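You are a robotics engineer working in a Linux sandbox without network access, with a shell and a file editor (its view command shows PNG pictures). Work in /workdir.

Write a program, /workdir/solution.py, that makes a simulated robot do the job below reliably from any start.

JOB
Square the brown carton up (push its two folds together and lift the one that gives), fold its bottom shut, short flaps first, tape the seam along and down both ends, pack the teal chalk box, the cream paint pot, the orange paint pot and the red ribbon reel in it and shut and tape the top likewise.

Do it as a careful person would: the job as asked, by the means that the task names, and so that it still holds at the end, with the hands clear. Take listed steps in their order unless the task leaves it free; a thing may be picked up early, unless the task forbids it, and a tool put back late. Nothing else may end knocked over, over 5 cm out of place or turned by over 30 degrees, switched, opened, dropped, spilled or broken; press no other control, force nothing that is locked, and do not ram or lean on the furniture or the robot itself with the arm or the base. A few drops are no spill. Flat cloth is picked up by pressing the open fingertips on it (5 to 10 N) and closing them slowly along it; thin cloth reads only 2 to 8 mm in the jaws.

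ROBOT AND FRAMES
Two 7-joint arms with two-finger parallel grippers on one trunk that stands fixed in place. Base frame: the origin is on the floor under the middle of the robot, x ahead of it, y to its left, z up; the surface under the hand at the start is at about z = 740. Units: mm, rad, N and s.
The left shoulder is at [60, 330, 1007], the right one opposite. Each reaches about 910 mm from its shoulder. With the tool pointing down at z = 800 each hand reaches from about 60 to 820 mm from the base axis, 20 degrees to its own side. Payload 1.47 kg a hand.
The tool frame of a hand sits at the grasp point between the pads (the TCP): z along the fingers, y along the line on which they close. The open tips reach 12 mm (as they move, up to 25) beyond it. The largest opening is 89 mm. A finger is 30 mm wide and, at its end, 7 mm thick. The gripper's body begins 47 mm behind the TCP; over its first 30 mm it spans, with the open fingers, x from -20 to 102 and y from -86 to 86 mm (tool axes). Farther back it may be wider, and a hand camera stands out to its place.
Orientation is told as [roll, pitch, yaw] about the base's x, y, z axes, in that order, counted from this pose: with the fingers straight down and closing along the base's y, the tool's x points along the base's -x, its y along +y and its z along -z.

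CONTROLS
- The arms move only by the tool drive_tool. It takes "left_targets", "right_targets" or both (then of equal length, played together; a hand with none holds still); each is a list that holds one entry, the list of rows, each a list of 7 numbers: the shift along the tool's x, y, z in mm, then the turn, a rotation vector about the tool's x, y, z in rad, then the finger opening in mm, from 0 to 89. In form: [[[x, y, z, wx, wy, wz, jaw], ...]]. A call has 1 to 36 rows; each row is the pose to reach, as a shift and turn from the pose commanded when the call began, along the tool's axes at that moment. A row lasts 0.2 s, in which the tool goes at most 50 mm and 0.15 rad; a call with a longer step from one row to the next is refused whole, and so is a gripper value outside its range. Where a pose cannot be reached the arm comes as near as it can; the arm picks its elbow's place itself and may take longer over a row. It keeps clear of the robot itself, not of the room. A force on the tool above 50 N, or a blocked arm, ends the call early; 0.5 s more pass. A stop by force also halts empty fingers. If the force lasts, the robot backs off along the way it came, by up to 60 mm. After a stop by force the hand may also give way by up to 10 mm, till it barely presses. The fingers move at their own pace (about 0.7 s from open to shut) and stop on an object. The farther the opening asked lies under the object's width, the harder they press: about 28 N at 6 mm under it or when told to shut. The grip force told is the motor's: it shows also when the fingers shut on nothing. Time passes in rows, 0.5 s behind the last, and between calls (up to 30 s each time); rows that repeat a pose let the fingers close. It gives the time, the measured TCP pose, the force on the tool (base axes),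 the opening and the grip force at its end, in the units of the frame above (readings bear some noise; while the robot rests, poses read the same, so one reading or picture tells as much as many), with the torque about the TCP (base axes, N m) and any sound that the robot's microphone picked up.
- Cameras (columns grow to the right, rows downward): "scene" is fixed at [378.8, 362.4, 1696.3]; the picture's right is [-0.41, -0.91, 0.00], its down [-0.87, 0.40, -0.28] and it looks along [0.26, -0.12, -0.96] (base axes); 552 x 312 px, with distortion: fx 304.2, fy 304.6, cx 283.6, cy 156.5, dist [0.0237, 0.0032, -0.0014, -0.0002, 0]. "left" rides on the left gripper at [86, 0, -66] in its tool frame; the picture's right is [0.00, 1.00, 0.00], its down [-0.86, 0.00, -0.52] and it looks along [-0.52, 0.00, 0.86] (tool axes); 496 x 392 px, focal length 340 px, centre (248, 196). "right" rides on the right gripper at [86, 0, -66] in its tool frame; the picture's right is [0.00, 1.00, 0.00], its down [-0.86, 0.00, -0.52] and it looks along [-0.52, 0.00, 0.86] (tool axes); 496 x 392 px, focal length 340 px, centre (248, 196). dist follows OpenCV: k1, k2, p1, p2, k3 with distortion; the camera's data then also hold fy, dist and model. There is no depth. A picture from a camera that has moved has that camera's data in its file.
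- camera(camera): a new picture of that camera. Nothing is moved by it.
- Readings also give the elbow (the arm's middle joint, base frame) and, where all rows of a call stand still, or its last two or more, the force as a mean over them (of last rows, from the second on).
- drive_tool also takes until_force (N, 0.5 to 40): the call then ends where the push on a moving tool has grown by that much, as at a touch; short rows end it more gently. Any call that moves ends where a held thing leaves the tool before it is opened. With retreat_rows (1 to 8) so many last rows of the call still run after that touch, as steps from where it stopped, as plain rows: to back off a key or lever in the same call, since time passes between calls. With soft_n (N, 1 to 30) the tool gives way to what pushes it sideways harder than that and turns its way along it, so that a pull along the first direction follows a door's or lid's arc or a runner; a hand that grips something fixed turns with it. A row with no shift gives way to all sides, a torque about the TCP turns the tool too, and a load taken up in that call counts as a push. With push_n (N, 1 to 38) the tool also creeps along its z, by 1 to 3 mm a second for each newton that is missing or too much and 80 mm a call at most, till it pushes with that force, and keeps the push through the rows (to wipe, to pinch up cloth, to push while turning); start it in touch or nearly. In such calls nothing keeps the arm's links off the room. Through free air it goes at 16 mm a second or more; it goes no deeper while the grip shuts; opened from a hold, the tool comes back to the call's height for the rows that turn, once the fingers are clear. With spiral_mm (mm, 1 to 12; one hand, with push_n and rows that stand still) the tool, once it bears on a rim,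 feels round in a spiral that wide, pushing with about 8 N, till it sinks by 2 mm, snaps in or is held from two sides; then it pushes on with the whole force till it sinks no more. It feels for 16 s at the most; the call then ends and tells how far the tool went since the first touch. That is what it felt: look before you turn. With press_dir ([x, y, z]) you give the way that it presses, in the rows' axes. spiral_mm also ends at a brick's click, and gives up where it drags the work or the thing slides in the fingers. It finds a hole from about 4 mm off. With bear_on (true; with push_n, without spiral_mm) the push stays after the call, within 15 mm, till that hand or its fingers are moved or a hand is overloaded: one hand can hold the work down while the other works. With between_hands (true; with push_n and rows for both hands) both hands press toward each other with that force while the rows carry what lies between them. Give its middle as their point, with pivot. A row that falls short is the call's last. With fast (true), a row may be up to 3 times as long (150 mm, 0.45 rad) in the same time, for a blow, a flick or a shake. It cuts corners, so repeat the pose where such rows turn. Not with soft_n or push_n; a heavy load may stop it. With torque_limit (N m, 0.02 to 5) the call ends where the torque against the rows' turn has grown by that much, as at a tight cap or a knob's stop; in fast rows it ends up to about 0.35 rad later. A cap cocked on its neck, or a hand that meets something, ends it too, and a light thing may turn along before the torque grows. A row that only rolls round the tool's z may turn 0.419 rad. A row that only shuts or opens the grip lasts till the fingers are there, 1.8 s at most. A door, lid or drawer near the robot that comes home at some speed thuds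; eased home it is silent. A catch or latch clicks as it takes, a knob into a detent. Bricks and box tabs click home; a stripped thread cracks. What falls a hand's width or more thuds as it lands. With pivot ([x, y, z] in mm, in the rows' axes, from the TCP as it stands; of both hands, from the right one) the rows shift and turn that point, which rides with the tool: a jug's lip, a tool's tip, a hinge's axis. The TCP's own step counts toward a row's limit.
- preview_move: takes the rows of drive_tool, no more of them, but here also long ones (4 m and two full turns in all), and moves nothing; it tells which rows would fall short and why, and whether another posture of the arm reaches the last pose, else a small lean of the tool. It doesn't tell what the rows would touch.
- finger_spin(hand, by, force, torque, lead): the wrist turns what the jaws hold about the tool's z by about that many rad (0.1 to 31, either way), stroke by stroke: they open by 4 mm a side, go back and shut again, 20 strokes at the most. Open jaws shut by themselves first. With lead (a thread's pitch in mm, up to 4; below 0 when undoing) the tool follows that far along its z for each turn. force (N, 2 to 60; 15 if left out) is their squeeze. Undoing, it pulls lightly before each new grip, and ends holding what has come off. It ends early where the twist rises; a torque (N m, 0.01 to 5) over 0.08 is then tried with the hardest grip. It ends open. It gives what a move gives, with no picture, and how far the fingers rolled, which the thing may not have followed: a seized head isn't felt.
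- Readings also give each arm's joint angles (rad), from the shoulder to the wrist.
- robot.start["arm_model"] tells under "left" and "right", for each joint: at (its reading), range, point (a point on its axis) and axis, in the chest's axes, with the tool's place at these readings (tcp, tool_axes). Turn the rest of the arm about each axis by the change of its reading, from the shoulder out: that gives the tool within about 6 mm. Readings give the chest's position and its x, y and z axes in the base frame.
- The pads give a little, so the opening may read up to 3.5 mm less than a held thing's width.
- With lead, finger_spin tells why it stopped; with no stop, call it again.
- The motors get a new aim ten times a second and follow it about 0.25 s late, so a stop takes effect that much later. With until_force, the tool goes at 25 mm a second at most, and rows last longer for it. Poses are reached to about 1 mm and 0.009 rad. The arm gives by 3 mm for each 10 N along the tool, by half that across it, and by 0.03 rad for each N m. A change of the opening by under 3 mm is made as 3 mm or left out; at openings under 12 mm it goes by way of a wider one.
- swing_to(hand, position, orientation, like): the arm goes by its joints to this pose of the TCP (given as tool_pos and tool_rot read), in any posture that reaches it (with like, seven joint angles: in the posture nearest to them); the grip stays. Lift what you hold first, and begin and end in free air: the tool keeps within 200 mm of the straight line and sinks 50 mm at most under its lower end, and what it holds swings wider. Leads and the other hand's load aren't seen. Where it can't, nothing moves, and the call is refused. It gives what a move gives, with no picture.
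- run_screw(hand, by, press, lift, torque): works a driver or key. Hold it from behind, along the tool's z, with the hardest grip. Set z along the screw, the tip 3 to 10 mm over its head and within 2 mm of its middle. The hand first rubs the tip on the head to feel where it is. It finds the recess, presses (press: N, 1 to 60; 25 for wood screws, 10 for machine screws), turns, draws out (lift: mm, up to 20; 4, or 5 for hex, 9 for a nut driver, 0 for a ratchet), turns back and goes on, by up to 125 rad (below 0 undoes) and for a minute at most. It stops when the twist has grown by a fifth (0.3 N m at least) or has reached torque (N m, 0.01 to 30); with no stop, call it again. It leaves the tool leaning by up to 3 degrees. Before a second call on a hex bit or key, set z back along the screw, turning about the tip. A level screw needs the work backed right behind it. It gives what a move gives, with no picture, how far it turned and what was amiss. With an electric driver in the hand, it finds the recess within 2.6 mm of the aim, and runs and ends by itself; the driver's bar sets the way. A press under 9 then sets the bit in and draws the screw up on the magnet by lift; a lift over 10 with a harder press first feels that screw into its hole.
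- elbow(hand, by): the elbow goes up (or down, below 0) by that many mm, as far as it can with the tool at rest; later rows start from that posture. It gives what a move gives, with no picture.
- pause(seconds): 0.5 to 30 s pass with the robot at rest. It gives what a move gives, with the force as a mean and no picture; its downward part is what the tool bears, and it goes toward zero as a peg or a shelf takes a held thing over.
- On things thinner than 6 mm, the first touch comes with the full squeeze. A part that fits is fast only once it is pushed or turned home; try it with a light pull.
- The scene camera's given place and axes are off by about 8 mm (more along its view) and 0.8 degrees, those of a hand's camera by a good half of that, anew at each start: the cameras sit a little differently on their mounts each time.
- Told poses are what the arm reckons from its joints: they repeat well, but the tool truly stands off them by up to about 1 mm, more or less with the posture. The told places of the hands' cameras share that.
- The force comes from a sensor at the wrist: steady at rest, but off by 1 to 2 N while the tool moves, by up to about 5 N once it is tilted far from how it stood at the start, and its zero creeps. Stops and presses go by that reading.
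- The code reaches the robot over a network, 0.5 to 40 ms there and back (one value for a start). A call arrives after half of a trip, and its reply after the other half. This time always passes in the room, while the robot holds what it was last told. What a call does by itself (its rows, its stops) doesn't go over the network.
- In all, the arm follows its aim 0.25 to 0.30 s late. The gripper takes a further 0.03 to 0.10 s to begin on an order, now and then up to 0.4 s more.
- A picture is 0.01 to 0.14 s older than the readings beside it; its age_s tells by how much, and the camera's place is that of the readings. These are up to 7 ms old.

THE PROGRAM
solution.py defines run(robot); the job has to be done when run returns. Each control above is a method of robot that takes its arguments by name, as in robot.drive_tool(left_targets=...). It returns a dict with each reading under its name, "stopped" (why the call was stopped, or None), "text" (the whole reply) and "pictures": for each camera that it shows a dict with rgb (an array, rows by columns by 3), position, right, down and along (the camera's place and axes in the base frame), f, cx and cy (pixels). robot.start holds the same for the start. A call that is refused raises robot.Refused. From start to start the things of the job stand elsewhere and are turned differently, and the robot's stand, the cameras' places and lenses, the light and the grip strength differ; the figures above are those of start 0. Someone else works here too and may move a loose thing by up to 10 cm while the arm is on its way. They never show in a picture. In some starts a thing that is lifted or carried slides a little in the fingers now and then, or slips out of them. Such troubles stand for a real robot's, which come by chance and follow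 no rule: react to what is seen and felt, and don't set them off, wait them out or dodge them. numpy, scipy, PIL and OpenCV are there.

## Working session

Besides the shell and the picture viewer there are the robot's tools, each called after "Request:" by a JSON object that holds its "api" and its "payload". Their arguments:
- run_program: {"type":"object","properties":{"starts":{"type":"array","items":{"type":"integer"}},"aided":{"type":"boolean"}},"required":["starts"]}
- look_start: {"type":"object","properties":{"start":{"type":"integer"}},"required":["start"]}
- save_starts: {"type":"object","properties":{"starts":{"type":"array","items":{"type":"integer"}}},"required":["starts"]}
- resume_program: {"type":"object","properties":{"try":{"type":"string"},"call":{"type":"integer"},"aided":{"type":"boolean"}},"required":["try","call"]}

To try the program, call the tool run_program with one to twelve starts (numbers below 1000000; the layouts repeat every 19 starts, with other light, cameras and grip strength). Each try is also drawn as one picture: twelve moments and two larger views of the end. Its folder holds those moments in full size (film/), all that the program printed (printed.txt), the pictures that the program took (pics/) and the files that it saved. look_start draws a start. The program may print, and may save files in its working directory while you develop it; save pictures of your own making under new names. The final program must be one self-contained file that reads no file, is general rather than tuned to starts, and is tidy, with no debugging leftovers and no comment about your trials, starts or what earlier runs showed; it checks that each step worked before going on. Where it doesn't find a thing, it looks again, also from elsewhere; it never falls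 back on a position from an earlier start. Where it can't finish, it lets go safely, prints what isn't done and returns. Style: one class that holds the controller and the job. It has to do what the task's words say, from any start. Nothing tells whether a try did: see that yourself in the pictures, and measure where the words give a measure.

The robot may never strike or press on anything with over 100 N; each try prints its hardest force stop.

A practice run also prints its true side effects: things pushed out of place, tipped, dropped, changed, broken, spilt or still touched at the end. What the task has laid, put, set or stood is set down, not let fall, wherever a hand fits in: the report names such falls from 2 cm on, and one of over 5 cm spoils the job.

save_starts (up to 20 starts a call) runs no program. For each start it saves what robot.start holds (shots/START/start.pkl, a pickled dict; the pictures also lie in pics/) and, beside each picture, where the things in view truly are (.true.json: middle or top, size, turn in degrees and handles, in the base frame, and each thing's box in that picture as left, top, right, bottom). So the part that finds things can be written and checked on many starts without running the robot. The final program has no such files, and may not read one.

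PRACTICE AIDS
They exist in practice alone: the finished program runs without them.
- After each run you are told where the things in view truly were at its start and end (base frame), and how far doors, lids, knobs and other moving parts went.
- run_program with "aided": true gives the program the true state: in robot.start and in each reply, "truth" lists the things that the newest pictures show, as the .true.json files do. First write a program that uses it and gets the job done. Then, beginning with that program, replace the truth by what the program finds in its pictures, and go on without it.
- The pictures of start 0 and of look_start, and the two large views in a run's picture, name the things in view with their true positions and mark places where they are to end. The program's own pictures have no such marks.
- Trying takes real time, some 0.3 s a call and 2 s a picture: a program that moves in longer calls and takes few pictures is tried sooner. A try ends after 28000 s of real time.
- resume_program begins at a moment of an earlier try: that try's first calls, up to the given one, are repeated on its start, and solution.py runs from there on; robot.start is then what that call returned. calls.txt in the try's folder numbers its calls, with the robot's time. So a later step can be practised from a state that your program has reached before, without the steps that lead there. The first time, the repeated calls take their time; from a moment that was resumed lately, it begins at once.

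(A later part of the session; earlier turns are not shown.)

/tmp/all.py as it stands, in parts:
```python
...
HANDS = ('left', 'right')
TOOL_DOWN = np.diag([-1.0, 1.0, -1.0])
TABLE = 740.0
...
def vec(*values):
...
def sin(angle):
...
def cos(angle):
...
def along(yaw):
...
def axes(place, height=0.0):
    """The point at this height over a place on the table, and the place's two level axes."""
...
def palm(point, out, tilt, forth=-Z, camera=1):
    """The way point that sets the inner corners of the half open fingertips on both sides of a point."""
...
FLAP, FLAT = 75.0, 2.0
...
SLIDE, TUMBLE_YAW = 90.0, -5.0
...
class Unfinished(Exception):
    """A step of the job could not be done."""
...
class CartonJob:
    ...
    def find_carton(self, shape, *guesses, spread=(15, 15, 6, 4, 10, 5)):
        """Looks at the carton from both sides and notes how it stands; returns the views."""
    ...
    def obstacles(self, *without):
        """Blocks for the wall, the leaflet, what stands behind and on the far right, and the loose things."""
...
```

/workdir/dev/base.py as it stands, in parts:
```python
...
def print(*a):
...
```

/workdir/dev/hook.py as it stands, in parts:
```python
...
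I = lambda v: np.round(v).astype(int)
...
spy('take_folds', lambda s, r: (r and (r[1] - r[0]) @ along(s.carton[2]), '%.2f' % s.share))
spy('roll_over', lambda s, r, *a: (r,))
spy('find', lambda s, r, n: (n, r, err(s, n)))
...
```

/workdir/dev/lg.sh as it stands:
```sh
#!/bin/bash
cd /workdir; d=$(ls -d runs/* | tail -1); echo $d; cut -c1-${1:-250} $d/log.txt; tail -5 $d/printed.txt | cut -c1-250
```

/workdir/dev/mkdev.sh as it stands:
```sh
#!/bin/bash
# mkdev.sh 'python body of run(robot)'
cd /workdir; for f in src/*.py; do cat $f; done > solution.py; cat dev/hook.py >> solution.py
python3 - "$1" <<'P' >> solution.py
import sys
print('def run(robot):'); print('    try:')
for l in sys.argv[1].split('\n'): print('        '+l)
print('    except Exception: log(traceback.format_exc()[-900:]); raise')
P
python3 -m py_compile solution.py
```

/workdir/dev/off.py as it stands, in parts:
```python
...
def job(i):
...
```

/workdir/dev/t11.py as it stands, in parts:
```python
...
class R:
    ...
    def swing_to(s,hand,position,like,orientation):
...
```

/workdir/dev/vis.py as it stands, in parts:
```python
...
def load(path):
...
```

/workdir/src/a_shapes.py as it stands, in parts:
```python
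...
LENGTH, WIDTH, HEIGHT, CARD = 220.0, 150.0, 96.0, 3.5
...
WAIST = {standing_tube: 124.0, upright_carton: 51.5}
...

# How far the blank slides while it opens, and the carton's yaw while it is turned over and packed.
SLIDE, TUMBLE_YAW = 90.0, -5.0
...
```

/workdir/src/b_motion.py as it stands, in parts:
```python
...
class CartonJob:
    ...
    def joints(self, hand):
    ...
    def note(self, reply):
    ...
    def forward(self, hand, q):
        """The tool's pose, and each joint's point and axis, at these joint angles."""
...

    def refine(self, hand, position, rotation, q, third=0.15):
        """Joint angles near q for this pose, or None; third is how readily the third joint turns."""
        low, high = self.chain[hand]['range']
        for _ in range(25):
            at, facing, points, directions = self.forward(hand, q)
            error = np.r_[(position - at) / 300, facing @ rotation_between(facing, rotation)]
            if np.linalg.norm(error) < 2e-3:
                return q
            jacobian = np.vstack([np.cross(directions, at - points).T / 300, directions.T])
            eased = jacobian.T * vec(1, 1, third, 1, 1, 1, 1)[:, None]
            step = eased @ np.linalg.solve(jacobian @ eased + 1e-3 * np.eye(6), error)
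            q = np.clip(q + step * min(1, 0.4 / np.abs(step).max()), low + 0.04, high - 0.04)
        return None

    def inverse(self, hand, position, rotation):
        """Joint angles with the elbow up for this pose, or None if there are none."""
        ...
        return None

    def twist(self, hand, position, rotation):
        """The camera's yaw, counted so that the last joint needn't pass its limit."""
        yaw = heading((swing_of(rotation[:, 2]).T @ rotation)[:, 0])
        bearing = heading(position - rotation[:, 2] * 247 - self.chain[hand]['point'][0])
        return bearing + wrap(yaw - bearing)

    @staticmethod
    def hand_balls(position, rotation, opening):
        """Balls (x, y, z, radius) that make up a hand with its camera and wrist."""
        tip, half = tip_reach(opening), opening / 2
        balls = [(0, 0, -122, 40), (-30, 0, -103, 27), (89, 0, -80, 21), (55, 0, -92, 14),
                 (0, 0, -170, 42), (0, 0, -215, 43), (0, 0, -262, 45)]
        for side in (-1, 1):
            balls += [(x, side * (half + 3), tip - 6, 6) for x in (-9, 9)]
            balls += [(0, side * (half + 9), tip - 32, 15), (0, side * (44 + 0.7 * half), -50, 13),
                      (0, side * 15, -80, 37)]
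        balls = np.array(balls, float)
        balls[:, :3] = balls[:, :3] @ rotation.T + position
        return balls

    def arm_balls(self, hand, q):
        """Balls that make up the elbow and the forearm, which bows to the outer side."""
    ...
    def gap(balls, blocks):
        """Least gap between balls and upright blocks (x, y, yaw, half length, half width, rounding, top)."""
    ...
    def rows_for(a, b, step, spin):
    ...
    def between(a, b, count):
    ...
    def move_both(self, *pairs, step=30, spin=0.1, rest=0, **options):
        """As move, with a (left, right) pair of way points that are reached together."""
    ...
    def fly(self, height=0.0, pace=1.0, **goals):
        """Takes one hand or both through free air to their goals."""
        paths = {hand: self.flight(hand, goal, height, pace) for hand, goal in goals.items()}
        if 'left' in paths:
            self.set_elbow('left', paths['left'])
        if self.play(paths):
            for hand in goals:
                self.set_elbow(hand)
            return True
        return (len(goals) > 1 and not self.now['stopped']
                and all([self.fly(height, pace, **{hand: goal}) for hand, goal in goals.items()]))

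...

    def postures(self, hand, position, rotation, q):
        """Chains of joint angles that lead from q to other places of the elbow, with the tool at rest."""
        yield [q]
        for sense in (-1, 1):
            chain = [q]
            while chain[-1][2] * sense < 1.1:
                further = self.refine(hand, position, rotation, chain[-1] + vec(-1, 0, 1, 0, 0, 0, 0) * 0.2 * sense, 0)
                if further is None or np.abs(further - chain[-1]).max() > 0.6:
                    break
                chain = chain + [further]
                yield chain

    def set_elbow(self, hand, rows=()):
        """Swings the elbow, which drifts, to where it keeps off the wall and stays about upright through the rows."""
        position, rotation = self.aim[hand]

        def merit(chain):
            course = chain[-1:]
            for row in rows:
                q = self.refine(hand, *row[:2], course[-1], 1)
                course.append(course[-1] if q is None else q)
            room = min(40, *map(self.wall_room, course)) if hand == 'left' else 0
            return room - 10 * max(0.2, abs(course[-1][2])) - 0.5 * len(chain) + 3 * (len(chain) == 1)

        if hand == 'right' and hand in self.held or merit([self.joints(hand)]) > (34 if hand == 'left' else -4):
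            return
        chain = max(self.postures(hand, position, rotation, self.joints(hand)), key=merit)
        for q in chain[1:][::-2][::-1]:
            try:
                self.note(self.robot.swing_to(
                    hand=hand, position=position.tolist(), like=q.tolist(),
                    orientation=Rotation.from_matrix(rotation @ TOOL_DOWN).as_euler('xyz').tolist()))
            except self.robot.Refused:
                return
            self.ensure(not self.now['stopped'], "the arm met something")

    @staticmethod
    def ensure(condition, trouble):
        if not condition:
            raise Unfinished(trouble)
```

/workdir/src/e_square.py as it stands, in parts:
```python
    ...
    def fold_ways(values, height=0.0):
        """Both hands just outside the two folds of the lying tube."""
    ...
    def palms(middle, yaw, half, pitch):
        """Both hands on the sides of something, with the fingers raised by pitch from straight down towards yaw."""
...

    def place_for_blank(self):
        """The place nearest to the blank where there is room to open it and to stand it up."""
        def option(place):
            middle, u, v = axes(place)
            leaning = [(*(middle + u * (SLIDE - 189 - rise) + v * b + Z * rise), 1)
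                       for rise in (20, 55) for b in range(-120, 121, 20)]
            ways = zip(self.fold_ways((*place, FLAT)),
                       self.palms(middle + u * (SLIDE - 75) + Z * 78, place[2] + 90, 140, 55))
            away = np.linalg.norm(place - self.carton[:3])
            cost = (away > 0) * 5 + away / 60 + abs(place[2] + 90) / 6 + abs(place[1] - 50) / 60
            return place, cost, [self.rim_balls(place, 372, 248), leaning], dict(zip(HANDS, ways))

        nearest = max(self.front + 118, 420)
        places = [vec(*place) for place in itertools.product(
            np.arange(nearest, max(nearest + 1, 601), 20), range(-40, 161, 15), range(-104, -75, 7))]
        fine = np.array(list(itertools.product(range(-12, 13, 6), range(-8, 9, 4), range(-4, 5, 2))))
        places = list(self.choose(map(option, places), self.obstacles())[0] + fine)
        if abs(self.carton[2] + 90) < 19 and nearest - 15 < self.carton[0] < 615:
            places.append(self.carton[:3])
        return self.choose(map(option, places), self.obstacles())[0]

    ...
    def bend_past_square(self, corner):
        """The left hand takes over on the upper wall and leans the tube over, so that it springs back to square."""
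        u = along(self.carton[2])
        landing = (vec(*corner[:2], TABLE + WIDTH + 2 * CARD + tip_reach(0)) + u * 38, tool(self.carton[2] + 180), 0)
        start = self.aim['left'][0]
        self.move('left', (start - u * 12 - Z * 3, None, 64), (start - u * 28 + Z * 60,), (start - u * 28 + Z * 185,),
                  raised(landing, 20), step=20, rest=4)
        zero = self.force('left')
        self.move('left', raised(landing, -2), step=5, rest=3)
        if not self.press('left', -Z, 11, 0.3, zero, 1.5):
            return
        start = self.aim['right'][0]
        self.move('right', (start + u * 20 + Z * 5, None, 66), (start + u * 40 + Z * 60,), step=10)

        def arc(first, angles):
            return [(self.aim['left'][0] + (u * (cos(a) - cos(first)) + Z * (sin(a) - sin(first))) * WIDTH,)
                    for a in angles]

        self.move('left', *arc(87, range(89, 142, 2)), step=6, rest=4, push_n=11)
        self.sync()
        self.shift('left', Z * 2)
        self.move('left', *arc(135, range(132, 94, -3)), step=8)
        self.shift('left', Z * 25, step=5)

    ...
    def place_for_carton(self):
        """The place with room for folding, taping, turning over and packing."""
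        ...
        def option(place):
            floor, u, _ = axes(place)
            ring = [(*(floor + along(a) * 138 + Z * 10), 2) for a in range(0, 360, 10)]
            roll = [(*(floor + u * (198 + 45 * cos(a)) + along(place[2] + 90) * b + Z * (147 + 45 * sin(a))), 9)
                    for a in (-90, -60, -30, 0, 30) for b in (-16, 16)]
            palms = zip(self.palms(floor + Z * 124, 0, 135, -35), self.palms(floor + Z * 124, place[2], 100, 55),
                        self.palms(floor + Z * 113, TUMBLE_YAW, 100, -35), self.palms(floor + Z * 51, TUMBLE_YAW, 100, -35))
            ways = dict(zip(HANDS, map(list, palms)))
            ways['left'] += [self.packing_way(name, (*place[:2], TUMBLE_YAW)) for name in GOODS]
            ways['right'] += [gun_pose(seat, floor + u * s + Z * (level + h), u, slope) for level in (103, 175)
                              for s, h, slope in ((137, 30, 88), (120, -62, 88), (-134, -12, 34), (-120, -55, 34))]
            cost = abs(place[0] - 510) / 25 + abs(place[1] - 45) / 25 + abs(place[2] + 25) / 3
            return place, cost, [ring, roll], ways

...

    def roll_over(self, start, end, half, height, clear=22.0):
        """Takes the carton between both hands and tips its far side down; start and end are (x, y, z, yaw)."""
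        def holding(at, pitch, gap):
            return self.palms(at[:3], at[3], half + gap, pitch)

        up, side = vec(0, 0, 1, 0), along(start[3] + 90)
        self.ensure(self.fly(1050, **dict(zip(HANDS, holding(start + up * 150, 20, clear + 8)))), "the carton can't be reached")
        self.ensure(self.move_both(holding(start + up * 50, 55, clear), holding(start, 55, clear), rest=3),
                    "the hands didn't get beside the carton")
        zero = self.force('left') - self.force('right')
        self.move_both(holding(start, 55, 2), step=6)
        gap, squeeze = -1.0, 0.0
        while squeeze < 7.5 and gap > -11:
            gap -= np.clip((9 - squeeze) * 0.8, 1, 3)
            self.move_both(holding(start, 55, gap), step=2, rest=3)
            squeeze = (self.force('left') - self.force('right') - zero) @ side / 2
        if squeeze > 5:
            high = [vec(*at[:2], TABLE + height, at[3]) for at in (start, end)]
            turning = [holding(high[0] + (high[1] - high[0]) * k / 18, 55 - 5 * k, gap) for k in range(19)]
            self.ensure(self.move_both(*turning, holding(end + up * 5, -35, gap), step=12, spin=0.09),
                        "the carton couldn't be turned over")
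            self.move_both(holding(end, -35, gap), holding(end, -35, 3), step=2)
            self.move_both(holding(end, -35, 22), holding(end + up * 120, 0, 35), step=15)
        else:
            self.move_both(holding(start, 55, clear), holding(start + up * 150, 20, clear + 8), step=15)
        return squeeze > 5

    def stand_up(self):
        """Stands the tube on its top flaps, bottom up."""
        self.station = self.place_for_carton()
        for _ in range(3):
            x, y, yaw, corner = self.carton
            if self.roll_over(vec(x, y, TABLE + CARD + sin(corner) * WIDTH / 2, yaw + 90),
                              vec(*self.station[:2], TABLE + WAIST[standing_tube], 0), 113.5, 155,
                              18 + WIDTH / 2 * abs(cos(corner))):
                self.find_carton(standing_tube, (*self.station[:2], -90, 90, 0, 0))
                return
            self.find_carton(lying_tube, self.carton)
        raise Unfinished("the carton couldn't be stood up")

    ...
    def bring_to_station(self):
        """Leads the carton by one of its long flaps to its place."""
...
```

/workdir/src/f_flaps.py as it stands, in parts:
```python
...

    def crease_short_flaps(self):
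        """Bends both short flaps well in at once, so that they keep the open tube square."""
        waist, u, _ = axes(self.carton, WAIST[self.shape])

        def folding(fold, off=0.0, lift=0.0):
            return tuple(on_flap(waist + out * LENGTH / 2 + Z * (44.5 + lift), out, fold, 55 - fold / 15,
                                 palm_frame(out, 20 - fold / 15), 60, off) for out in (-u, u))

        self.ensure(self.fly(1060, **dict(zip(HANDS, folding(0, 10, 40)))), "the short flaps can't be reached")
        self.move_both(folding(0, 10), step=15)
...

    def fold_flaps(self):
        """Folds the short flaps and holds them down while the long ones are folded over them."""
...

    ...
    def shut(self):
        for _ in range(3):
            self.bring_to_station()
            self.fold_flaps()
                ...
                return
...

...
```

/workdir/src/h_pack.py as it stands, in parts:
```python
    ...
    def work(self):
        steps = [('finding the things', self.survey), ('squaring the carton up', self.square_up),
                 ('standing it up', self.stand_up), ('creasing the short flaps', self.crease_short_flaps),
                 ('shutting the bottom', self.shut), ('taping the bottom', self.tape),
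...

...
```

```bash
cd /workdir && python3 - <<'P'
s=open('src/b_motion.py').read()
a=s.index("    def postures(self"); b=s.index("    @staticmethod\n    def ensure")
s=s[:a]+'''    def postures(self, hand, position, rotation, q):
        """Chains of joint angles that lead from q to other places of the elbow, with the tool at rest."""
        yield [q]
        for sense in (-1, 1):
            chain, way = [q], vec(-1, 0, 1, 0, 0, 0, 0) * sense
            for _ in range(4):
                free = np.linalg.svd(self.jacobian(*self.forward(hand, chain[-1])))[2][-1]
                way = free * np.sign(free @ way)
                chain = chain + [self.refine(hand, position, rotation, chain[-1] + way * 0.45, 1)]
                if chain[-1] is None:
                    break
                yield chain

    def rehearse(self, hand, chain, rows):
        """The joint angles that follow a chain as the tool goes through rows, or None if it can't."""
        for row in rows:
            chain = chain + [self.refine(hand, *row[:2], chain[-1], 1)]
            if chain[-1] is None:
                return None
        return np.array(chain)

    def best_posture(self, hand, way, q, rows):
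        """(ease, chain, course) for the posture from which the arm keeps off the wall and its wrist stays bent."""
        best = (-200, [q], np.array([q]))
        for chain in self.postures(hand, *way[:2], q):
            course = self.rehearse(hand, chain, rows)
            if course is None:
                continue
            later = course[len(chain) - 1:]
            ease = (min(40, *map(self.wall_room, course[min(1, len(course) - 1):])) - 40 if hand == 'left' else 0)
            ease -= 10 * max(0, abs(later[-1, 2]) - 0.2) + 40 * np.clip(0.45 - later[:, 5].min(), 0, 0.7)
            ease -= 30 * max(0, np.abs(later[:, 4]).max() - 2.5) + 100 * (later[-1, 5] < 0 and abs(later[-1, 4]) > 1.5)
            ease -= len(chain) + 1 if len(chain) > 1 else 0
            if ease > best[0]:
                best = (ease, chain, later)
            if best[0] > -3:
                break
        return best

    def set_elbow(self, hand, rows=()):
        """Swings the elbow, which drifts as the arm moves, to its best place for the coming rows."""
        if hand == 'right' and hand in self.held:
            return
        position, rotation = self.aim[hand]
        for q in self.best_posture(hand, self.aim[hand], self.joints(hand), rows)[1][1:]:
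            try:
                self.note(self.robot.swing_to(
                    hand=hand, position=position.tolist(), like=q.tolist(),
                    orientation=Rotation.from_matrix(rotation @ TOOL_DOWN).as_euler('xyz').tolist()))
            except self.robot.Refused:
                return
            self.ensure(not self.now['stopped'], "the arm met something")

'''+s[b:]
s=s.replace("""            jacobian = np.vstack([np.cross(directions, at - points).T / 300, directions.T])
""","""            jacobian = self.jacobian(at, facing, points, directions)
""")
s=s.replace('''    def refine(self''','''    @staticmethod
    def jacobian(at, _, points, directions):
        return np.vstack([np.cross(directions, at - points).T / 300, directions.T])

    def refine(self''')
s=s.replace("""        if 'left' in paths:
            self.set_elbow('left', paths['left'])
""","""        for hand, rows in paths.items():
            self.set_elbow(hand, rows)
""")
open('src/b_motion.py','w').write(s)

s=open('src/e_square.py').read()
a=s.index("    @staticmethod\n    def palms("); b=s.index("    def place_for_blank")
s=s[:a]+'''    @staticmethod
    def side_way(hand, at, half, pitch, tilt=24.0):
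        """A hand on its side of something at (x, y, z, yaw), the fingers raised by pitch from straight down."""
        out = along(at[3] + (90 if hand == 'left' else -90))
        return palm(vec(*at[:3]) + out * half, out, tilt, along(at[3]) * sin(pitch) - Z * cos(pitch))

'''+s[b:]
s=s.replace("""            ways = zip(self.fold_ways((*place, FLAT)),
                       self.palms(middle + u * (SLIDE - 75) + Z * 78, place[2] + 90, 140, 55))
""","""            opened = (*(middle + u * (SLIDE - 75) + Z * 88), place[2] + 90)
            ways = zip(self.fold_ways((*place, FLAT)), (self.side_way(hand, opened, 140, 40, 36) for hand in HANDS))
""")
s=s.replace("""            palms = zip(self.palms(floor + Z * 124, 0, 135, -35), self.palms(floor + Z * 124, place[2], 100, 55),
                        self.palms(floor + Z * 113, TUMBLE_YAW, 100, -35), self.palms(floor + Z * 51, TUMBLE_YAW, 100, -35))
            ways = dict(zip(HANDS, map(list, palms)))
""","""            ways = {hand: [self.side_way(hand, (*(floor + Z * rise), yaw), half, -45) for rise, yaw, half in (
                (124, 0, 135), (113, TUMBLE_YAW, 100), (51, TUMBLE_YAW, 100))] for hand in HANDS}
""")
a=s.index("    def roll_over("); b=s.index("    def stand_up")
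s=s[:a]+'''    def roll_style(self, hand, stages, half):
        """The hand's way points through stages (place, turn, gap), as a function of the squeeze, in the best style."""
        def ways_in(pitch, first, last):
            def ways(squeeze=0.0):
                return [self.side_way(hand, at, half + (gap or -squeeze), pitch - angle if gap < 30 else (pitch - angle) / 2,
                                      first + (last - first) * min(1, angle / 75)) for at, angle, gap in stages]
            return ways

        def merit(ways):
            ways = ways()
            q = self.inverse(hand, *ways[0][:2])
            if q is None:
                return -300
            rows = [row for a, b in zip(ways, ways[1:]) for row in self.between(a, b, self.rows_for(a, b, 25, 0.1))]
            ease, _, course = self.best_posture(hand, ways[0], q, rows)
            balls = [self.hand_balls(*row) for row in rows] + [self.arm_balls(hand, q) for q in course[::3]]
            return ease + 2 * min(15, self.gap(np.vstack(balls), self.obstacles()))

        return max((ways_in(*style) for style in itertools.product((45, 35, 25, 55), (24, 36, 48), (24, 36))), key=merit)

    def roll_over(self, start, end, half, height, clear=22.0):
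        """Takes the carton between both hands and tips its far side down; start and end are (x, y, z, yaw)."""
        up, side = vec(0, 0, 1, 0), along(start[3] + 90)
        high = [vec(*at[:2], TABLE + height, at[3]) for at in (start, end)]
        stages = [(start + up * 150, 0, 35), (start + up * 50, 0, clear), (start, 0, clear), (start, 0, 0)]
        stages += [(high[0] + (high[1] - high[0]) * k / 12, 7.5 * k, 0) for k in range(13)]
        stages += [(end + up * 5, 90, 0), (end, 90, 0), (end, 90, 3), (end, 90, 22), (end + up * 120, 90, 35)]
        styles = [self.roll_style(hand, stages, half) for hand in HANDS]

        def pairs(first, last, squeeze=0.0):
            return list(zip(*(ways(squeeze) for ways in styles)))[first:last]

        self.ensure(self.fly(1050, **dict(zip(HANDS, pairs(0, 1)[0]))), "the carton can't be reached")
        for hand, ways in zip(HANDS, styles):
            self.set_elbow(hand, [row for a, b in zip(ways(), ways()[1:]) for row in self.between(a, b, self.rows_for(a, b, 25, 0.1))])
        self.ensure(self.move_both(*pairs(1, 3), step=20, rest=3), "the hands didn't get beside the carton")
        zero = self.force('left') - self.force('right')
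        self.move_both(*pairs(3, 4, -2), step=6)
        squeeze, force = 1.0, 0.0
        while force < 7.5 and squeeze < 11:
            squeeze += np.clip((9 - force) * 0.7, 1, 3)
            self.move_both(*pairs(3, 4, squeeze), step=2, rest=3)
            force = (self.force('left') - self.force('right') - zero) @ side / 2
        if force > 5:
            self.ensure(self.move_both(*pairs(4, -4, squeeze), step=12, spin=0.07), "the carton couldn't be turned over")
            self.move_both(*pairs(-4, -2, squeeze), step=2)
            self.move_both(*pairs(-2, None), step=15)
        else:
            self.move_both(*pairs(0, 3)[::-1], step=15)
        return force > 5

'''+s[b:]
open('src/e_square.py','w').write(s)
P
cat > dev/t14.py <<'P'
from off import *
np.set_printoptions(precision=1)
class Done(Exception): pass
for i in map(int,sys.argv[1:]):
    j=job(i); r=pickle.load(open(f'/workdir/sv/{i}/room.pkl','rb'))
    j.front,j.side,j.leaflet,j.carton,j.places=r['front'],r['side'],r['leaflet'],vec(*r['blank']),r['places']
    g=j.place_for_blank(); st=j.place_for_carton(); rs=j.roll_style
    def spy(h,stages,half):
        t=time.time(); w=rs(h,stages,half); st_=[c.cell_contents for n,c in zip(w.__code__.co_freevars,w.__closure__) if n in('pitch','first','last')]
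        W=w(); rows=[row for a,b in zip(W,W[1:]) for row in j.between(a,b,j.rows_for(a,b,25,.1))]
        e,ch,C=j.best_posture(h,W[0],j.inverse(h,*W[0][:2]),rows)
        room=j.gap(np.vstack([j.hand_balls(*r) for r in rows]+[j.arm_balls(h,q) for q in C[::3]]),j.obstacles())
        out.append('%s%s e%.0f r%.0f q3 %.1f q5 %.1f q6 %.1f'%(h[0],st_,e,room,abs(C[:,2]).max(),abs(C[:,4]).max(),C[:,5].min())); T.append(time.time()-t)
        if h=='right': raise Done
    j.roll_style=spy; T=[]
    m=axes(g)[0]+along(g[2])*(SLIDE-15)
    print(i,g.round(),st,j.leaflet[0],j.side)
    for a in ((vec(*m[:2],818,g[2]+90),vec(*st[:2],864,0),113.5,155,27),(vec(*st[:2],864,st[2]),vec(*st[:2],853,-5),78.5,180),(vec(*st[:2],853,-5),vec(*st[:2],791,-5),78.5,175)):
        out=[]
        try: j.roll_over(*a)
        except Done: print('    ',' | '.join(out),'%.0fs'%sum(T[-2:]))
P
cd dev && (python3 t14.py 0 1 2 3 4 5 6 7 8 9 > /tmp/a.txt & python3 t14.py 10 11 12 13 14 15 16 17 18 > /tmp/b.txt; wait; cat /tmp/a.txt /tmp/b.txt)
```

```text
0 [504.  39. -93.] [511.  30. -25.] 844.2192963666124 528.0
     l[48, 24, 45] e0 r23 q3 0.1 q5 2.1 q6 0.6 | r[48, 24, 45] e0 r17 q3 0.1 q5 2.0 q6 0.6 5s
     l[24, 24, 45] e0 r77 q3 0.1 q5 1.7 q6 0.5 | r[48, 24, 35] e-16 r69 q3 1.6 q5 2.6 q6 0.5 5s
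     l[48, 24, 45] e0 r21 q3 0.1 q5 1.9 q6 0.7 | r[48, 36, 45] e0 r34 q3 0.1 q5 2.4 q6 0.5 7s
1 [ 426.   24. -100.] [470.  45. -25.] 687.8672116341465 474.0
     l[48, 24, 35] e-0 r20 q3 0.1 q5 1.9 q6 0.7 | r[36, 36, 25] e-4 r34 q3 0.4 q5 2.0 q6 0.5 8s
     l[24, 24, 45] e0 r31 q3 0.1 q5 1.7 q6 0.5 | r[48, 36, 25] e-15 r51 q3 1.4 q5 2.5 q6 0.3 7s
     l[48, 24, 55] e-1 r18 q3 0.1 q5 2.0 q6 0.7 | r[48, 24, 35] e-2 r20 q3 0.1 q5 2.2 q6 0.4 8s
2 [508. 117. -90.] [440.  60. -25.] 725.6087565291878 576.0
     l[36, 24, 45] e0 r74 q3 0.0 q5 2.2 q6 0.5 | r[36, 24, 25] e-2 r18 q3 0.1 q5 1.7 q6 0.4 5s
     l[24, 24, 45] e0 r72 q3 0.1 q5 1.7 q6 0.5 | r[48, 36, 25] e-14 r48 q3 1.5 q5 2.4 q6 0.5 5s
     l[36, 36, 45] e0 r57 q3 0.1 q5 2.1 q6 0.5 | r[48, 36, 35] e-3 r15 q3 0.2 q5 2.4 q6 0.4 6s
3 [508.  50. -90.] [500.  45. -25.] 727.5 476.0
     l[48, 24, 45] e0 r44 q3 0.1 q5 2.1 q6 0.6 | r[36, 24, 35] e0 r16 q3 0.1 q5 2.0 q6 0.5 7s
     l[24, 24, 45] e0 r48 q3 0.1 q5 1.7 q6 0.5 | r[48, 36, 25] e-15 r51 q3 1.6 q5 2.4 q6 0.6 6s
     l[36, 24, 45] e0 r38 q3 0.0 q5 2.1 q6 0.5 | r[48, 36, 35] e0 r24 q3 0.1 q5 2.2 q6 0.5 6s
4 [454.   5. -90.] [500.  45. -25.] 749.2192963666124 476.0
     l[48, 24, 25] e0 r37 q3 0.1 q5 1.9 q6 0.6 | r[36, 24, 45] e0 r29 q3 0.1 q5 2.2 q6 0.5 7s
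     l[24, 24, 45] e0 r48 q3 0.1 q5 1.7 q6 0.5 | r[48, 36, 25] e-15 r46 q3 1.6 q5 2.4 q6 0.6 6s
     l[36, 24, 45] e0 r41 q3 0.0 q5 2.1 q6 0.5 | r[48, 36, 35] e0 r50 q3 0.1 q5 2.2 q6 0.5 6s
5 [520. 104. -85.] [513.  45. -25.] 805.0 574.0
     l[48, 24, 45] e0 r41 q3 0.1 q5 2.1 q6 0.6 | r[36, 24, 25] e0 r18 q3 0.1 q5 1.5 q6 0.5 5s
     l[24, 24, 45] e0 r93 q3 0.1 q5 1.7 q6 0.5 | r[48, 36, 35] e-17 r39 q3 1.6 q5 2.6 q6 0.5 5s
     l[36, 24, 45] e0 r50 q3 0.0 q5 2.0 q6 0.5 | r[48, 24, 45] e-3 r22 q3 0.1 q5 2.4 q6 0.4 6s
6 [493. 132. -92.] [497. 120. -25.] 787.5587851926573 576.0
     l[36, 24, 45] e0 r22 q3 0.1 q5 2.1 q6 0.5 | r[36, 24, 25] e-5 r31 q3 0.1 q5 1.9 q6 0.3 5s
     l[24, 24, 45] e0 r78 q3 0.1 q5 1.5 q6 0.7 | r[24, 36, 25] e-31 r46 q3 2.0 q5 0.3 q6 0.0 4s
     l[36, 24, 45] e0 r22 q3 0.1 q5 1.8 q6 0.6 | r[48, 36, 35] e-5 r14 q3 0.1 q5 2.4 q6 0.3 6s
7 [607.  43. -90.] [547.  45. -25.] 893.0 524.0
     l[48, 24, 45] e0 r84 q3 0.1 q5 2.0 q6 0.6 | r[36, 36, 45] e0 r31 q3 0.2 q5 2.1 q6 0.5 6s
     l[24, 24, 45] e0 r99 q3 0.1 q5 1.6 q6 0.5 | r[48, 36, 25] e-13 r76 q3 0.2 q5 2.5 q6 0.2 6s
     l[36, 24, 45] e0 r63 q3 0.1 q5 2.0 q6 0.5 | r[48, 24, 35] e0 r49 q3 0.1 q5 2.1 q6 0.5 6s
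8 [562. -10. -90.] [509.  45. -25.] 814.735069149927 474.0
     l[48, 24, 45] e0 r54 q3 0.1 q5 2.2 q6 0.5 | r[36, 24, 45] e0 r34 q3 0.1 q5 2.0 q6 0.5 6s
     l[24, 24, 45] e0 r47 q3 0.1 q5 1.7 q6 0.5 | r[48, 36, 35] e-17 r114 q3 1.6 q5 2.6 q6 0.5 6s
     l[36, 24, 45] e0 r39 q3 0.0 q5 2.0 q6 0.5 | r[48, 36, 35] e0 r72 q3 0.1 q5 2.2 q6 0.5 6s
9 [534.  76. -90.] [506.  45. -25.] 750.4391313664385 524.0
     l[48, 24, 45] e0 r57 q3 0.1 q5 2.0 q6 0.6 | r[36, 24, 25] e0 r18 q3 0.1 q5 1.6 q6 0.5 4s
     l[24, 24, 45] e0 r49 q3 0.1 q5 1.7 q6 0.5 | r[48, 36, 25] e-15 r55 q3 1.6 q5 2.4 q6 0.6 4s
     l[36, 24, 45] e0 r28 q3 0.0 q5 2.0 q6 0.5 | r[48, 36, 35] e0 r21 q3 0.1 q5 2.2 q6 0.5 6s
10 [471.  52. -97.] [477.  45. -25.] 711.5146974174082 524.0
     l[36, 36, 45] e0 r60 q3 0.2 q5 2.3 q6 0.5 | r[48, 24, 45] e0 r28 q3 0.1 q5 2.3 q6 0.5 6s
     l[24, 24, 45] e0 r62 q3 0.1 q5 1.7 q6 0.5 | r[48, 24, 25] e-15 r37 q3 1.5 q5 2.4 q6 0.6 5s
     l[36, 24, 45] e0 r35 q3 0.0 q5 2.1 q6 0.5 | r[48, 24, 25] e0 r17 q3 0.1 q5 2.0 q6 0.5 6s
11 [606.  73. -90.] [546.  45. -25.] 883.0 524.0
     l[48, 24, 45] e0 r69 q3 0.1 q5 1.9 q6 0.6 | r[36, 36, 25] e0 r21 q3 0.2 q5 1.4 q6 0.5 5s
     l[24, 24, 45] e0 r99 q3 0.1 q5 1.6 q6 0.5 | r[48, 36, 25] e-13 r73 q3 0.2 q5 2.5 q6 0.2 6s
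     l[36, 24, 45] e0 r84 q3 0.1 q5 2.0 q6 0.5 | r[48, 24, 35] e0 r51 q3 0.1 q5 2.1 q6 0.5 7s
12 [ 483.   12. -103.] [485.  45. -25.] 718.6322498961836 474.0
     l[36, 24, 45] e0 r47 q3 0.1 q5 2.2 q6 0.5 | r[48, 36, 55] e0 r16 q3 0.1 q5 2.4 q6 0.5 7s
     l[24, 24, 45] e0 r44 q3 0.1 q5 1.7 q6 0.5 | r[48, 24, 25] e-15 r39 q3 1.5 q5 2.4 q6 0.6 7s
     l[48, 24, 45] e0 r36 q3 0.1 q5 1.8 q6 0.7 | r[48, 36, 35] e0 r32 q3 0.1 q5 2.2 q6 0.5 7s
13 [408.  -2. -90.] [440.  45. -25.] 669.5 472.0
     l[48, 24, 55] e-11 r36 q3 0.4 q5 2.6 q6 0.4 | r[36, 24, 35] e0 r16 q3 0.2 q5 1.9 q6 0.5 8s
     l[24, 36, 25] e0 r41 q3 0.1 q5 1.0 q6 0.6 | r[48, 36, 25] e-14 r51 q3 1.3 q5 2.5 q6 0.3 8s
     l[48, 36, 25] e-1 r15 q3 0.1 q5 1.5 q6 0.8 | r[48, 36, 25] e0 r30 q3 0.1 q5 2.0 q6 0.5 9s
14 [432.  43. -93.] [440.  45. -25.] 672.5146974174082 478.0
     l[48, 24, 25] e0 r26 q3 0.1 q5 1.8 q6 0.7 | r[36, 36, 25] e-1 r26 q3 0.1 q5 1.8 q6 0.4 8s
     l[36, 24, 45] e0 r45 q3 0.1 q5 1.6 q6 0.8 | r[48, 36, 25] e-14 r51 q3 1.3 q5 2.5 q6 0.3 6s
     l[48, 24, 45] e0 r42 q3 0.2 q5 1.9 q6 0.7 | r[48, 36, 25] e0 r24 q3 0.1 q5 2.0 q6 0.5 8s
15 [532.  80. -90.] [515.  45. -25.] 752.5146974174082 522.0
     l[48, 24, 45] e0 r86 q3 0.1 q5 2.0 q6 0.6 | r[36, 24, 25] e0 r22 q3 0.1 q5 1.6 q6 0.5 5s
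     l[24, 24, 45] e0 r71 q3 0.1 q5 1.7 q6 0.5 | r[48, 36, 35] e-17 r57 q3 1.6 q5 2.6 q6 0.5 5s
     l[36, 24, 45] e0 r51 q3 0.0 q5 2.0 q6 0.5 | r[48, 24, 35] e0 r18 q3 0.1 q5 2.1 q6 0.5 6s
16 [485.  74. -90.] [455.  45. -25.] 727.5 524.0
     l[48, 24, 45] e0 r90 q3 0.1 q5 2.1 q6 0.6 | r[36, 24, 25] e0 r18 q3 0.1 q5 1.7 q6 0.5 5s
     l[24, 24, 45] e0 r88 q3 0.1 q5 1.8 q6 0.5 | r[48, 36, 25] e-14 r52 q3 1.4 q5 2.5 q6 0.3 5s
     l[36, 36, 45] e0 r77 q3 0.1 q5 2.1 q6 0.5 | r[48, 36, 35] e-1 r19 q3 0.2 q5 2.3 q6 0.4 6s
17 [ 590.   54. -100.] [511.  45. -25.] 861.6322498961836 472.0
     l[36, 24, 45] e0 r47 q3 0.2 q5 1.9 q6 0.5 | r[36, 24, 25] e-4 r35 q3 0.1 q5 1.8 q6 0.4 7s
     l[24, 24, 45] e0 r45 q3 0.1 q5 1.7 q6 0.5 | r[48, 36, 35] e-17 r91 q3 1.6 q5 2.6 q6 0.5 6s
     l[36, 36, 25] e0 r40 q3 0.1 q5 1.4 q6 0.6 | r[48, 36, 35] e0 r38 q3 0.1 q5 2.2 q6 0.5 7s
18 [520. 140. -90.] [515.  75. -25.] 734.5146974174082 574.0
     l[36, 24, 45] e0 r37 q3 0.0 q5 2.1 q6 0.5 | r[36, 24, 25] e-4 r-8 q3 0.1 q5 1.7 q6 0.4 5s
     l[24, 24, 45] e0 r54 q3 0.1 q5 1.6 q6 0.6 | r[48, 24, 25] e-17 r16 q3 1.7 q5 2.4 q6 0.4 5s
     l[36, 24, 45] e0 r33 q3 0.1 q5 1.9 q6 0.5 | r[48, 24, 45] e-5 r8 q3 0.1 q5 2.5 q6 0.3 6s
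```

```bash
cd /workdir && cp -r src src_v1 && python3 - <<'P'
s=open('src/e_square.py').read()
a=s.index("    def roll_style(")
s=s[:a]+'''    def rows_through(self, ways):
        return [row for a, b in zip(ways, ways[1:]) for row in self.between(a, b, self.rows_for(a, b, 25, 0.1))]

    def carrying_style(self, hand, stages, half, angle):
        """The hand's easiest way points through stages (place, part done, gap), as a function of the squeeze."""
        def style(pitch, first, last):
            def way(at, part, gap):
                raising = (pitch + angle * (0.5 - part)) / (2 if gap > 30 else 1)
                return self.side_way(hand, at, half + gap, raising, first + (last - first) * min(1, part * 1.2))
            return lambda squeeze=0.0: [way(at, part, gap or -squeeze) for at, part, gap in stages]

        def merit(ways):
            first, rows = ways()[0], self.rows_through(ways())
            q = self.inverse(hand, *first[:2])
            if q is None:
                return -300
            ease, _, course = self.best_posture(hand, first, q, rows)
            balls = [self.hand_balls(*row) for row in rows] + [self.arm_balls(hand, q) for q in course[::3]]
            return ease + 2 * min(15, self.gap(np.vstack(balls), self.obstacles()))

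        best = (-np.inf, None)
        for values in itertools.product((0, -10, -20, 10), (24, 36, 48), (24, 36)):
            if best[0] < 28:
                best = max(best, (merit(style(*values)), style(*values)), key=lambda pair: pair[0])
        return best[1]

    def carry(self, start, end, half, height, angle=0, clear=22.0):
        """Takes the carton between both hands from start to end, (x, y, z, yaw), and tips its far side down by angle."""
        up, side = vec(0, 0, 1, 0), along(start[3] + 90)
        high = [vec(*at[:2], height, at[3]) for at in (start, end)]
        stages = [(start + up * 150, 0, 35), (start + up * 50, 0, clear), (start, 0, clear), (start, 0, 0)]
        stages += [(high[0] + (high[1] - high[0]) * k / 12, k / 12, 0) for k in range(13)]
        stages += [(end + up * 5, 1, 0), (end, 1, 0), (end, 1, 3), (end, 1, 22), (end + up * 130, 1, 35)]
        styles = [self.carrying_style(hand, stages, half, angle) for hand in HANDS]

        def pairs(first, last, squeeze=0.0):
            return list(zip(*(ways(squeeze) for ways in styles)))[first:last]

        self.ensure(self.fly(1050, **dict(zip(HANDS, pairs(0, 1)[0]))), "the carton can't be reached")
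        for hand, ways in zip(HANDS, styles):
            self.set_elbow(hand, self.rows_through(ways()))
        self.ensure(self.move_both(*pairs(1, 3), step=20, rest=3), "the hands didn't get beside the carton")
        zero = self.force('left') - self.force('right')
        self.move_both(*pairs(3, 4, -2), step=6)
        squeeze, force = -1.0, 0.0
        while force < 7.5 and squeeze < 11:
            squeeze += np.clip((9 - force) * 0.5, 1, 3)
            self.move_both(*pairs(3, 4, squeeze), step=2, rest=3)
            force = (self.force('left') - self.force('right') - zero) @ side / 2
        if force > 5:
            self.ensure(self.move_both(*pairs(4, -4, squeeze), step=12, spin=0.07), "the carton couldn't be carried")
            self.move_both(*pairs(-4, -2, squeeze), step=2)
            self.move_both(*pairs(-2, None), step=15)
        else:
            self.move_both(*pairs(0, 3)[::-1], step=15)
        return force > 5

    def stand_up(self):
        """Stands the tube on its top flaps, bottom up."""
        self.station = self.place_for_carton()
        for _ in range(3):
            x, y, yaw, corner = self.carton
            if self.carry(vec(x, y, TABLE + CARD + sin(corner) * WIDTH / 2, yaw + 90),
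                          vec(*self.station[:2], TABLE + WAIST[standing_tube], 0), 113.5, TABLE + 155, 90,
                          18 + WIDTH / 2 * abs(cos(corner))):
                self.find_carton(standing_tube, (*self.station[:2], -90, 90, 0, 0))
                return
            self.find_carton(lying_tube, self.carton)
        raise Unfinished("the carton couldn't be stood up")

    def bring_to(self, yaw):
        """Sets the carton on its place with this yaw."""
        level = TABLE + WAIST[self.shape] + 10
        for _ in range(4):
            place = self.carton[:3]
            if np.linalg.norm(place[:2] - self.station[:2]) < 14 and abs(place[2] - yaw) < 5:
                return
            if self.carry(vec(*place[:2], level, place[2]), vec(*self.station[:2], level, yaw), 78.5, level + 12):
                place = (*self.station[:2], yaw)
            self.find_carton(self.shape, (*place, *self.carton[3:]))
        raise Unfinished("the carton couldn't be brought to its place")

    def turn_over(self):
        """Tips the carton onto its far end and from there onto its taped bottom."""
        self.bring_to(0)
        for before, after, height, shape, goal in (
                (124, 113.5, 180, carton_on_end, vec(*self.station[:2], 0)),
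                (113.5, 51.5, 175, upright_carton, vec(*self.station[:2], PACKING_YAW, 90, 0, 0))):
            for _ in range(3):
                if self.carry(vec(*self.carton[:2], TABLE + before, self.carton[2]),
                              vec(*goal[:2], TABLE + after, goal[2]), 78.5, TABLE + height, 90):
                    break
                self.find_carton(self.shape, self.carton)
            else:
                raise Unfinished("the carton couldn't be turned over")
            self.find_carton(shape, goal)
'''
s=s.replace('TUMBLE_YAW','PACKING_YAW')
# bend: stop before the tube tips
s=s.replace("range(89, 142, 2)","range(89, 138, 2)")
open('src/e_square.py','w').write(s)
s=open('src/a_shapes.py').read().replace('TUMBLE_YAW','PACKING_YAW').replace("while it is turned over and packed","while it is packed")
open('src/a_shapes.py','w').write(s)
s=open('src/f_flaps.py').read()
a=s.index("    def crease_short_flaps"); b=s.index("    def fold_flaps")
s=s[:a]+s[b:]
s=s.replace("self.bring_to_station()","self.bring_to(self.station[2])")
open('src/f_flaps.py','w').write(s)
s=open('src/h_pack.py').read().replace(" ('creasing the short flaps', self.crease_short_flaps),","")
open('src/h_pack.py','w').write(s)
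s=open('dev/hook.py').read().replace("spy('roll_over', lambda s, r, *a: (r,))","spy('carry', lambda s, r, *a: (r, I(s.joints('left') * 10), I(s.joints('right') * 10), 'swings', s.__dict__.get('swings')))")
open('dev/hook.py','w').write(s)
P
dev/mkdev.sh "j=Dev(robot); j.verbose=('fold_flaps',); j.work()"
```

```text
(no output)
```

Request:
{"api": "run_program", "payload": {"starts": [1], "aided": true}}

```text
start 1: the program ran to its end; ended at 200 s after 85 calls; force stops 0; side effects: none; picture: runs/054_start1/film.png
truly, at the start (base frame, mm): brown carton middle [499.0, 70.0, 742.0], turned -95.0 degrees; teal chalk box middle [579.0, 355.0, 752.0], turned 55.0 degrees; brown carton inside top [457.0, 73.0, 819.0], turned -95.0 degrees; cream paint pot middle [490.0, 285.0, 767.0], turned 79.0 degrees; orange paint pot middle [388.0, 333.0, 767.0], turned 154.0 degrees; red ribbon reel middle [592.0, 251.0, 755.0], turned 109.0 degrees; brown carton back wall middle [487.0, -80.0, 751.0], turned to 178.0 degrees (shut 90.0, open 0.0); brown carton back bottom flap middle [401.0, -73.0, 751.0], turned to 0.0 degrees (shut 90.0, open 0.0); brown carton back top flap middle [573.0, -87.0, 751.0], turned to 0.0 degrees (shut 90.0, open 0.0); brown carton front bottom flap middle [413.0, 76.0, 742.0], turned to -0.0 degrees (shut 90.0, open 0.0); brown carton left wall middle [502.0, 105.0, 748.0], turned to 2.0 degrees (shut 90.0, open 0.0); brown carton left bottom flap middle [420.0, 111.0, 748.0], turned to 0.0 degrees (shut 90.0, open 0.0); brown carton front top flap middle [585.0, 63.0, 742.0], turned to -0.0 degrees (shut 90.0, open 0.0); red tape gun middle [459.0, -300.0, 769.0], turned 14.0 degrees; brown carton left top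 flap middle [584.0, 98.0, 748.0], turned to 0.0 degrees (shut 90.0, open 0.0); carton leaflet middle [784.0, 4.0, 873.0], turned -85.0 degrees
truly, at the end (base frame, mm): brown carton middle [394.0, 45.0, 864.0], turned -90.0 degrees; brown carton inside top [471.0, 45.0, 906.0], turned -90.0 degrees; cream paint pot middle [490.0, 285.0, 767.0], turned 79.0 degrees; red ribbon reel middle [592.0, 251.0, 755.0], turned 109.0 degrees; brown carton back bottom flap middle [548.0, 45.0, 950.0], turned to 0.0 degrees (shut 90.0, open 0.0); brown carton left bottom flap middle [472.0, 157.0, 946.0], turned to 0.0 degrees (shut 90.0, open 0.0); brown carton right bottom flap middle [471.0, -67.0, 946.0], turned to -0.0 degrees (shut 90.0, open 0.0); brown carton back wall middle [548.0, 45.0, 864.0], turned to 90.1 degrees (shut 90.0, open 0.0); brown carton front bottom flap middle [394.0, 45.0, 950.0], turned to 0.0 degrees (shut 90.0, open 0.0); brown carton left wall middle [472.0, 157.0, 864.0], turned to 89.9 degrees (shut 90.0, open 0.0); brown carton right wall middle [471.0, -67.0, 864.0], turned to 89.9 degrees (shut 90.0, open 0.0); brown carton back top flap middle [547.0, 45.0, 778.0], turned to 1.0 degrees (shut 90.0, open 0.0); brown carton left top flap middle [472.0, 157.0, 782.0], turned to 0.0 degrees (shut 90.0, open 0.0); carton leaflet middle [784.0, 4.0, 873.0], turned -85.0 degrees; brown carton right top flap middle [471.0, -67.0, 782.0], turned to -0.0 degrees (shut 90.0, open 0.0); brown carton front top flap middle [395.0, 45.0, 778.0], turned to 0.3 degrees (shut 90.0, open 0.0)
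truly, parts that move: brown carton back wall turns from 90 (shut) to 0 (open) degrees: 178 at the start, 45.1 to 178 on the way, 90.1 at the end; brown carton back bottom flap turns from 90 (shut) to 0 (open) degrees: 0 at the start, 0 to 0 on the way, 0 at the end; brown carton back top flap turns from 90 (shut) to 0 (open) degrees: 0 at the start, 0 to 1 on the way, 1 at the end; brown carton front bottom flap turns from 90 (shut) to 0 (open) degrees: -0 at the start, -0 to 0.1 on the way, 0 at the end; brown carton left wall turns from 90 (shut) to 0 (open) degrees: 2 at the start, 2 to 134.9 on the way, 89.9 at the end; brown carton left bottom flap turns from 90 (shut) to 0 (open) degrees: 0 at the start, 0 to 0 on the way, 0 at the end; brown carton front top flap turns from 90 (shut) to 0 (open) degrees: -0 at the start, -0 to 0.3 on the way, 0.3 at the end; brown carton left top flap turns from 90 (shut) to 0 (open) degrees: 0 at the start, 0 to 0 on the way, 0 at the end
Stopped: the carton can't be reached. Not done: shutting the bottom, taping the bottom, turning it over, packing, shutting the top, taping the top.
```

```bash
cd /workdir && dev/lg.sh 200
```

```text
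runs/054_start1
#27 survey [492.3  -5.5 -94.6   2. ] 236.0 474.0 (689.0, 54.0, 4) tea[-1  0 -1] cre[-1  0  0] ora[-1  0  0] red[-1  0  0] gun[ 0 -1  0]
#27 place_for_blank [420.  24. -90.]
#41 find_carton lying_tube [427.4  22.3 -91.4   2.1] [0.99] C[429  97 742] y-91 t0 lW=2
#41 place_for_blank [427.4  22.3 -91.4]
#54 take_folds 372.36713532768715 0.89
#70 find_carton lying_tube [424.3 -47.  -92.3  82.3] [0.19, 0.84, 0.85] lW=83
#70 place_for_carton [470.  45. -25.]
#78 carry True [ 0  2  0 18  4 17 16] [ 3  3 -1 16  5 17 18] swings 8
#81 find_carton standing_tube [471.3  44.3 -90.6  89.3   0.7   0.5] [0.8, 0.8] C[394  45 864] y-90 t90 lW=90
  #82 SHORT carry<bring_to left  row 14 (row 14: the arm is stretched; short by 3.0 mm and 0.017 rad)
  #83 SHORT carry<bring_to left  row 2 (row 2: the arm is stretched; short by 7.0 mm and 0.052 rad)
#84 carry RAISED Unfinished("the carton can't be reached") C[394  45 864] y-90 t90 bT=1 lW=90
  #85 SHORT rise<let_go left  row 1 (row 1: the arm is stretched; short by 19.0 mm and 0.0 rad)
Stopped: the carton can't be reached. Not done: shutting the bottom, taping the bottom, turning it over, packing, shutting the top, taping the top.
```

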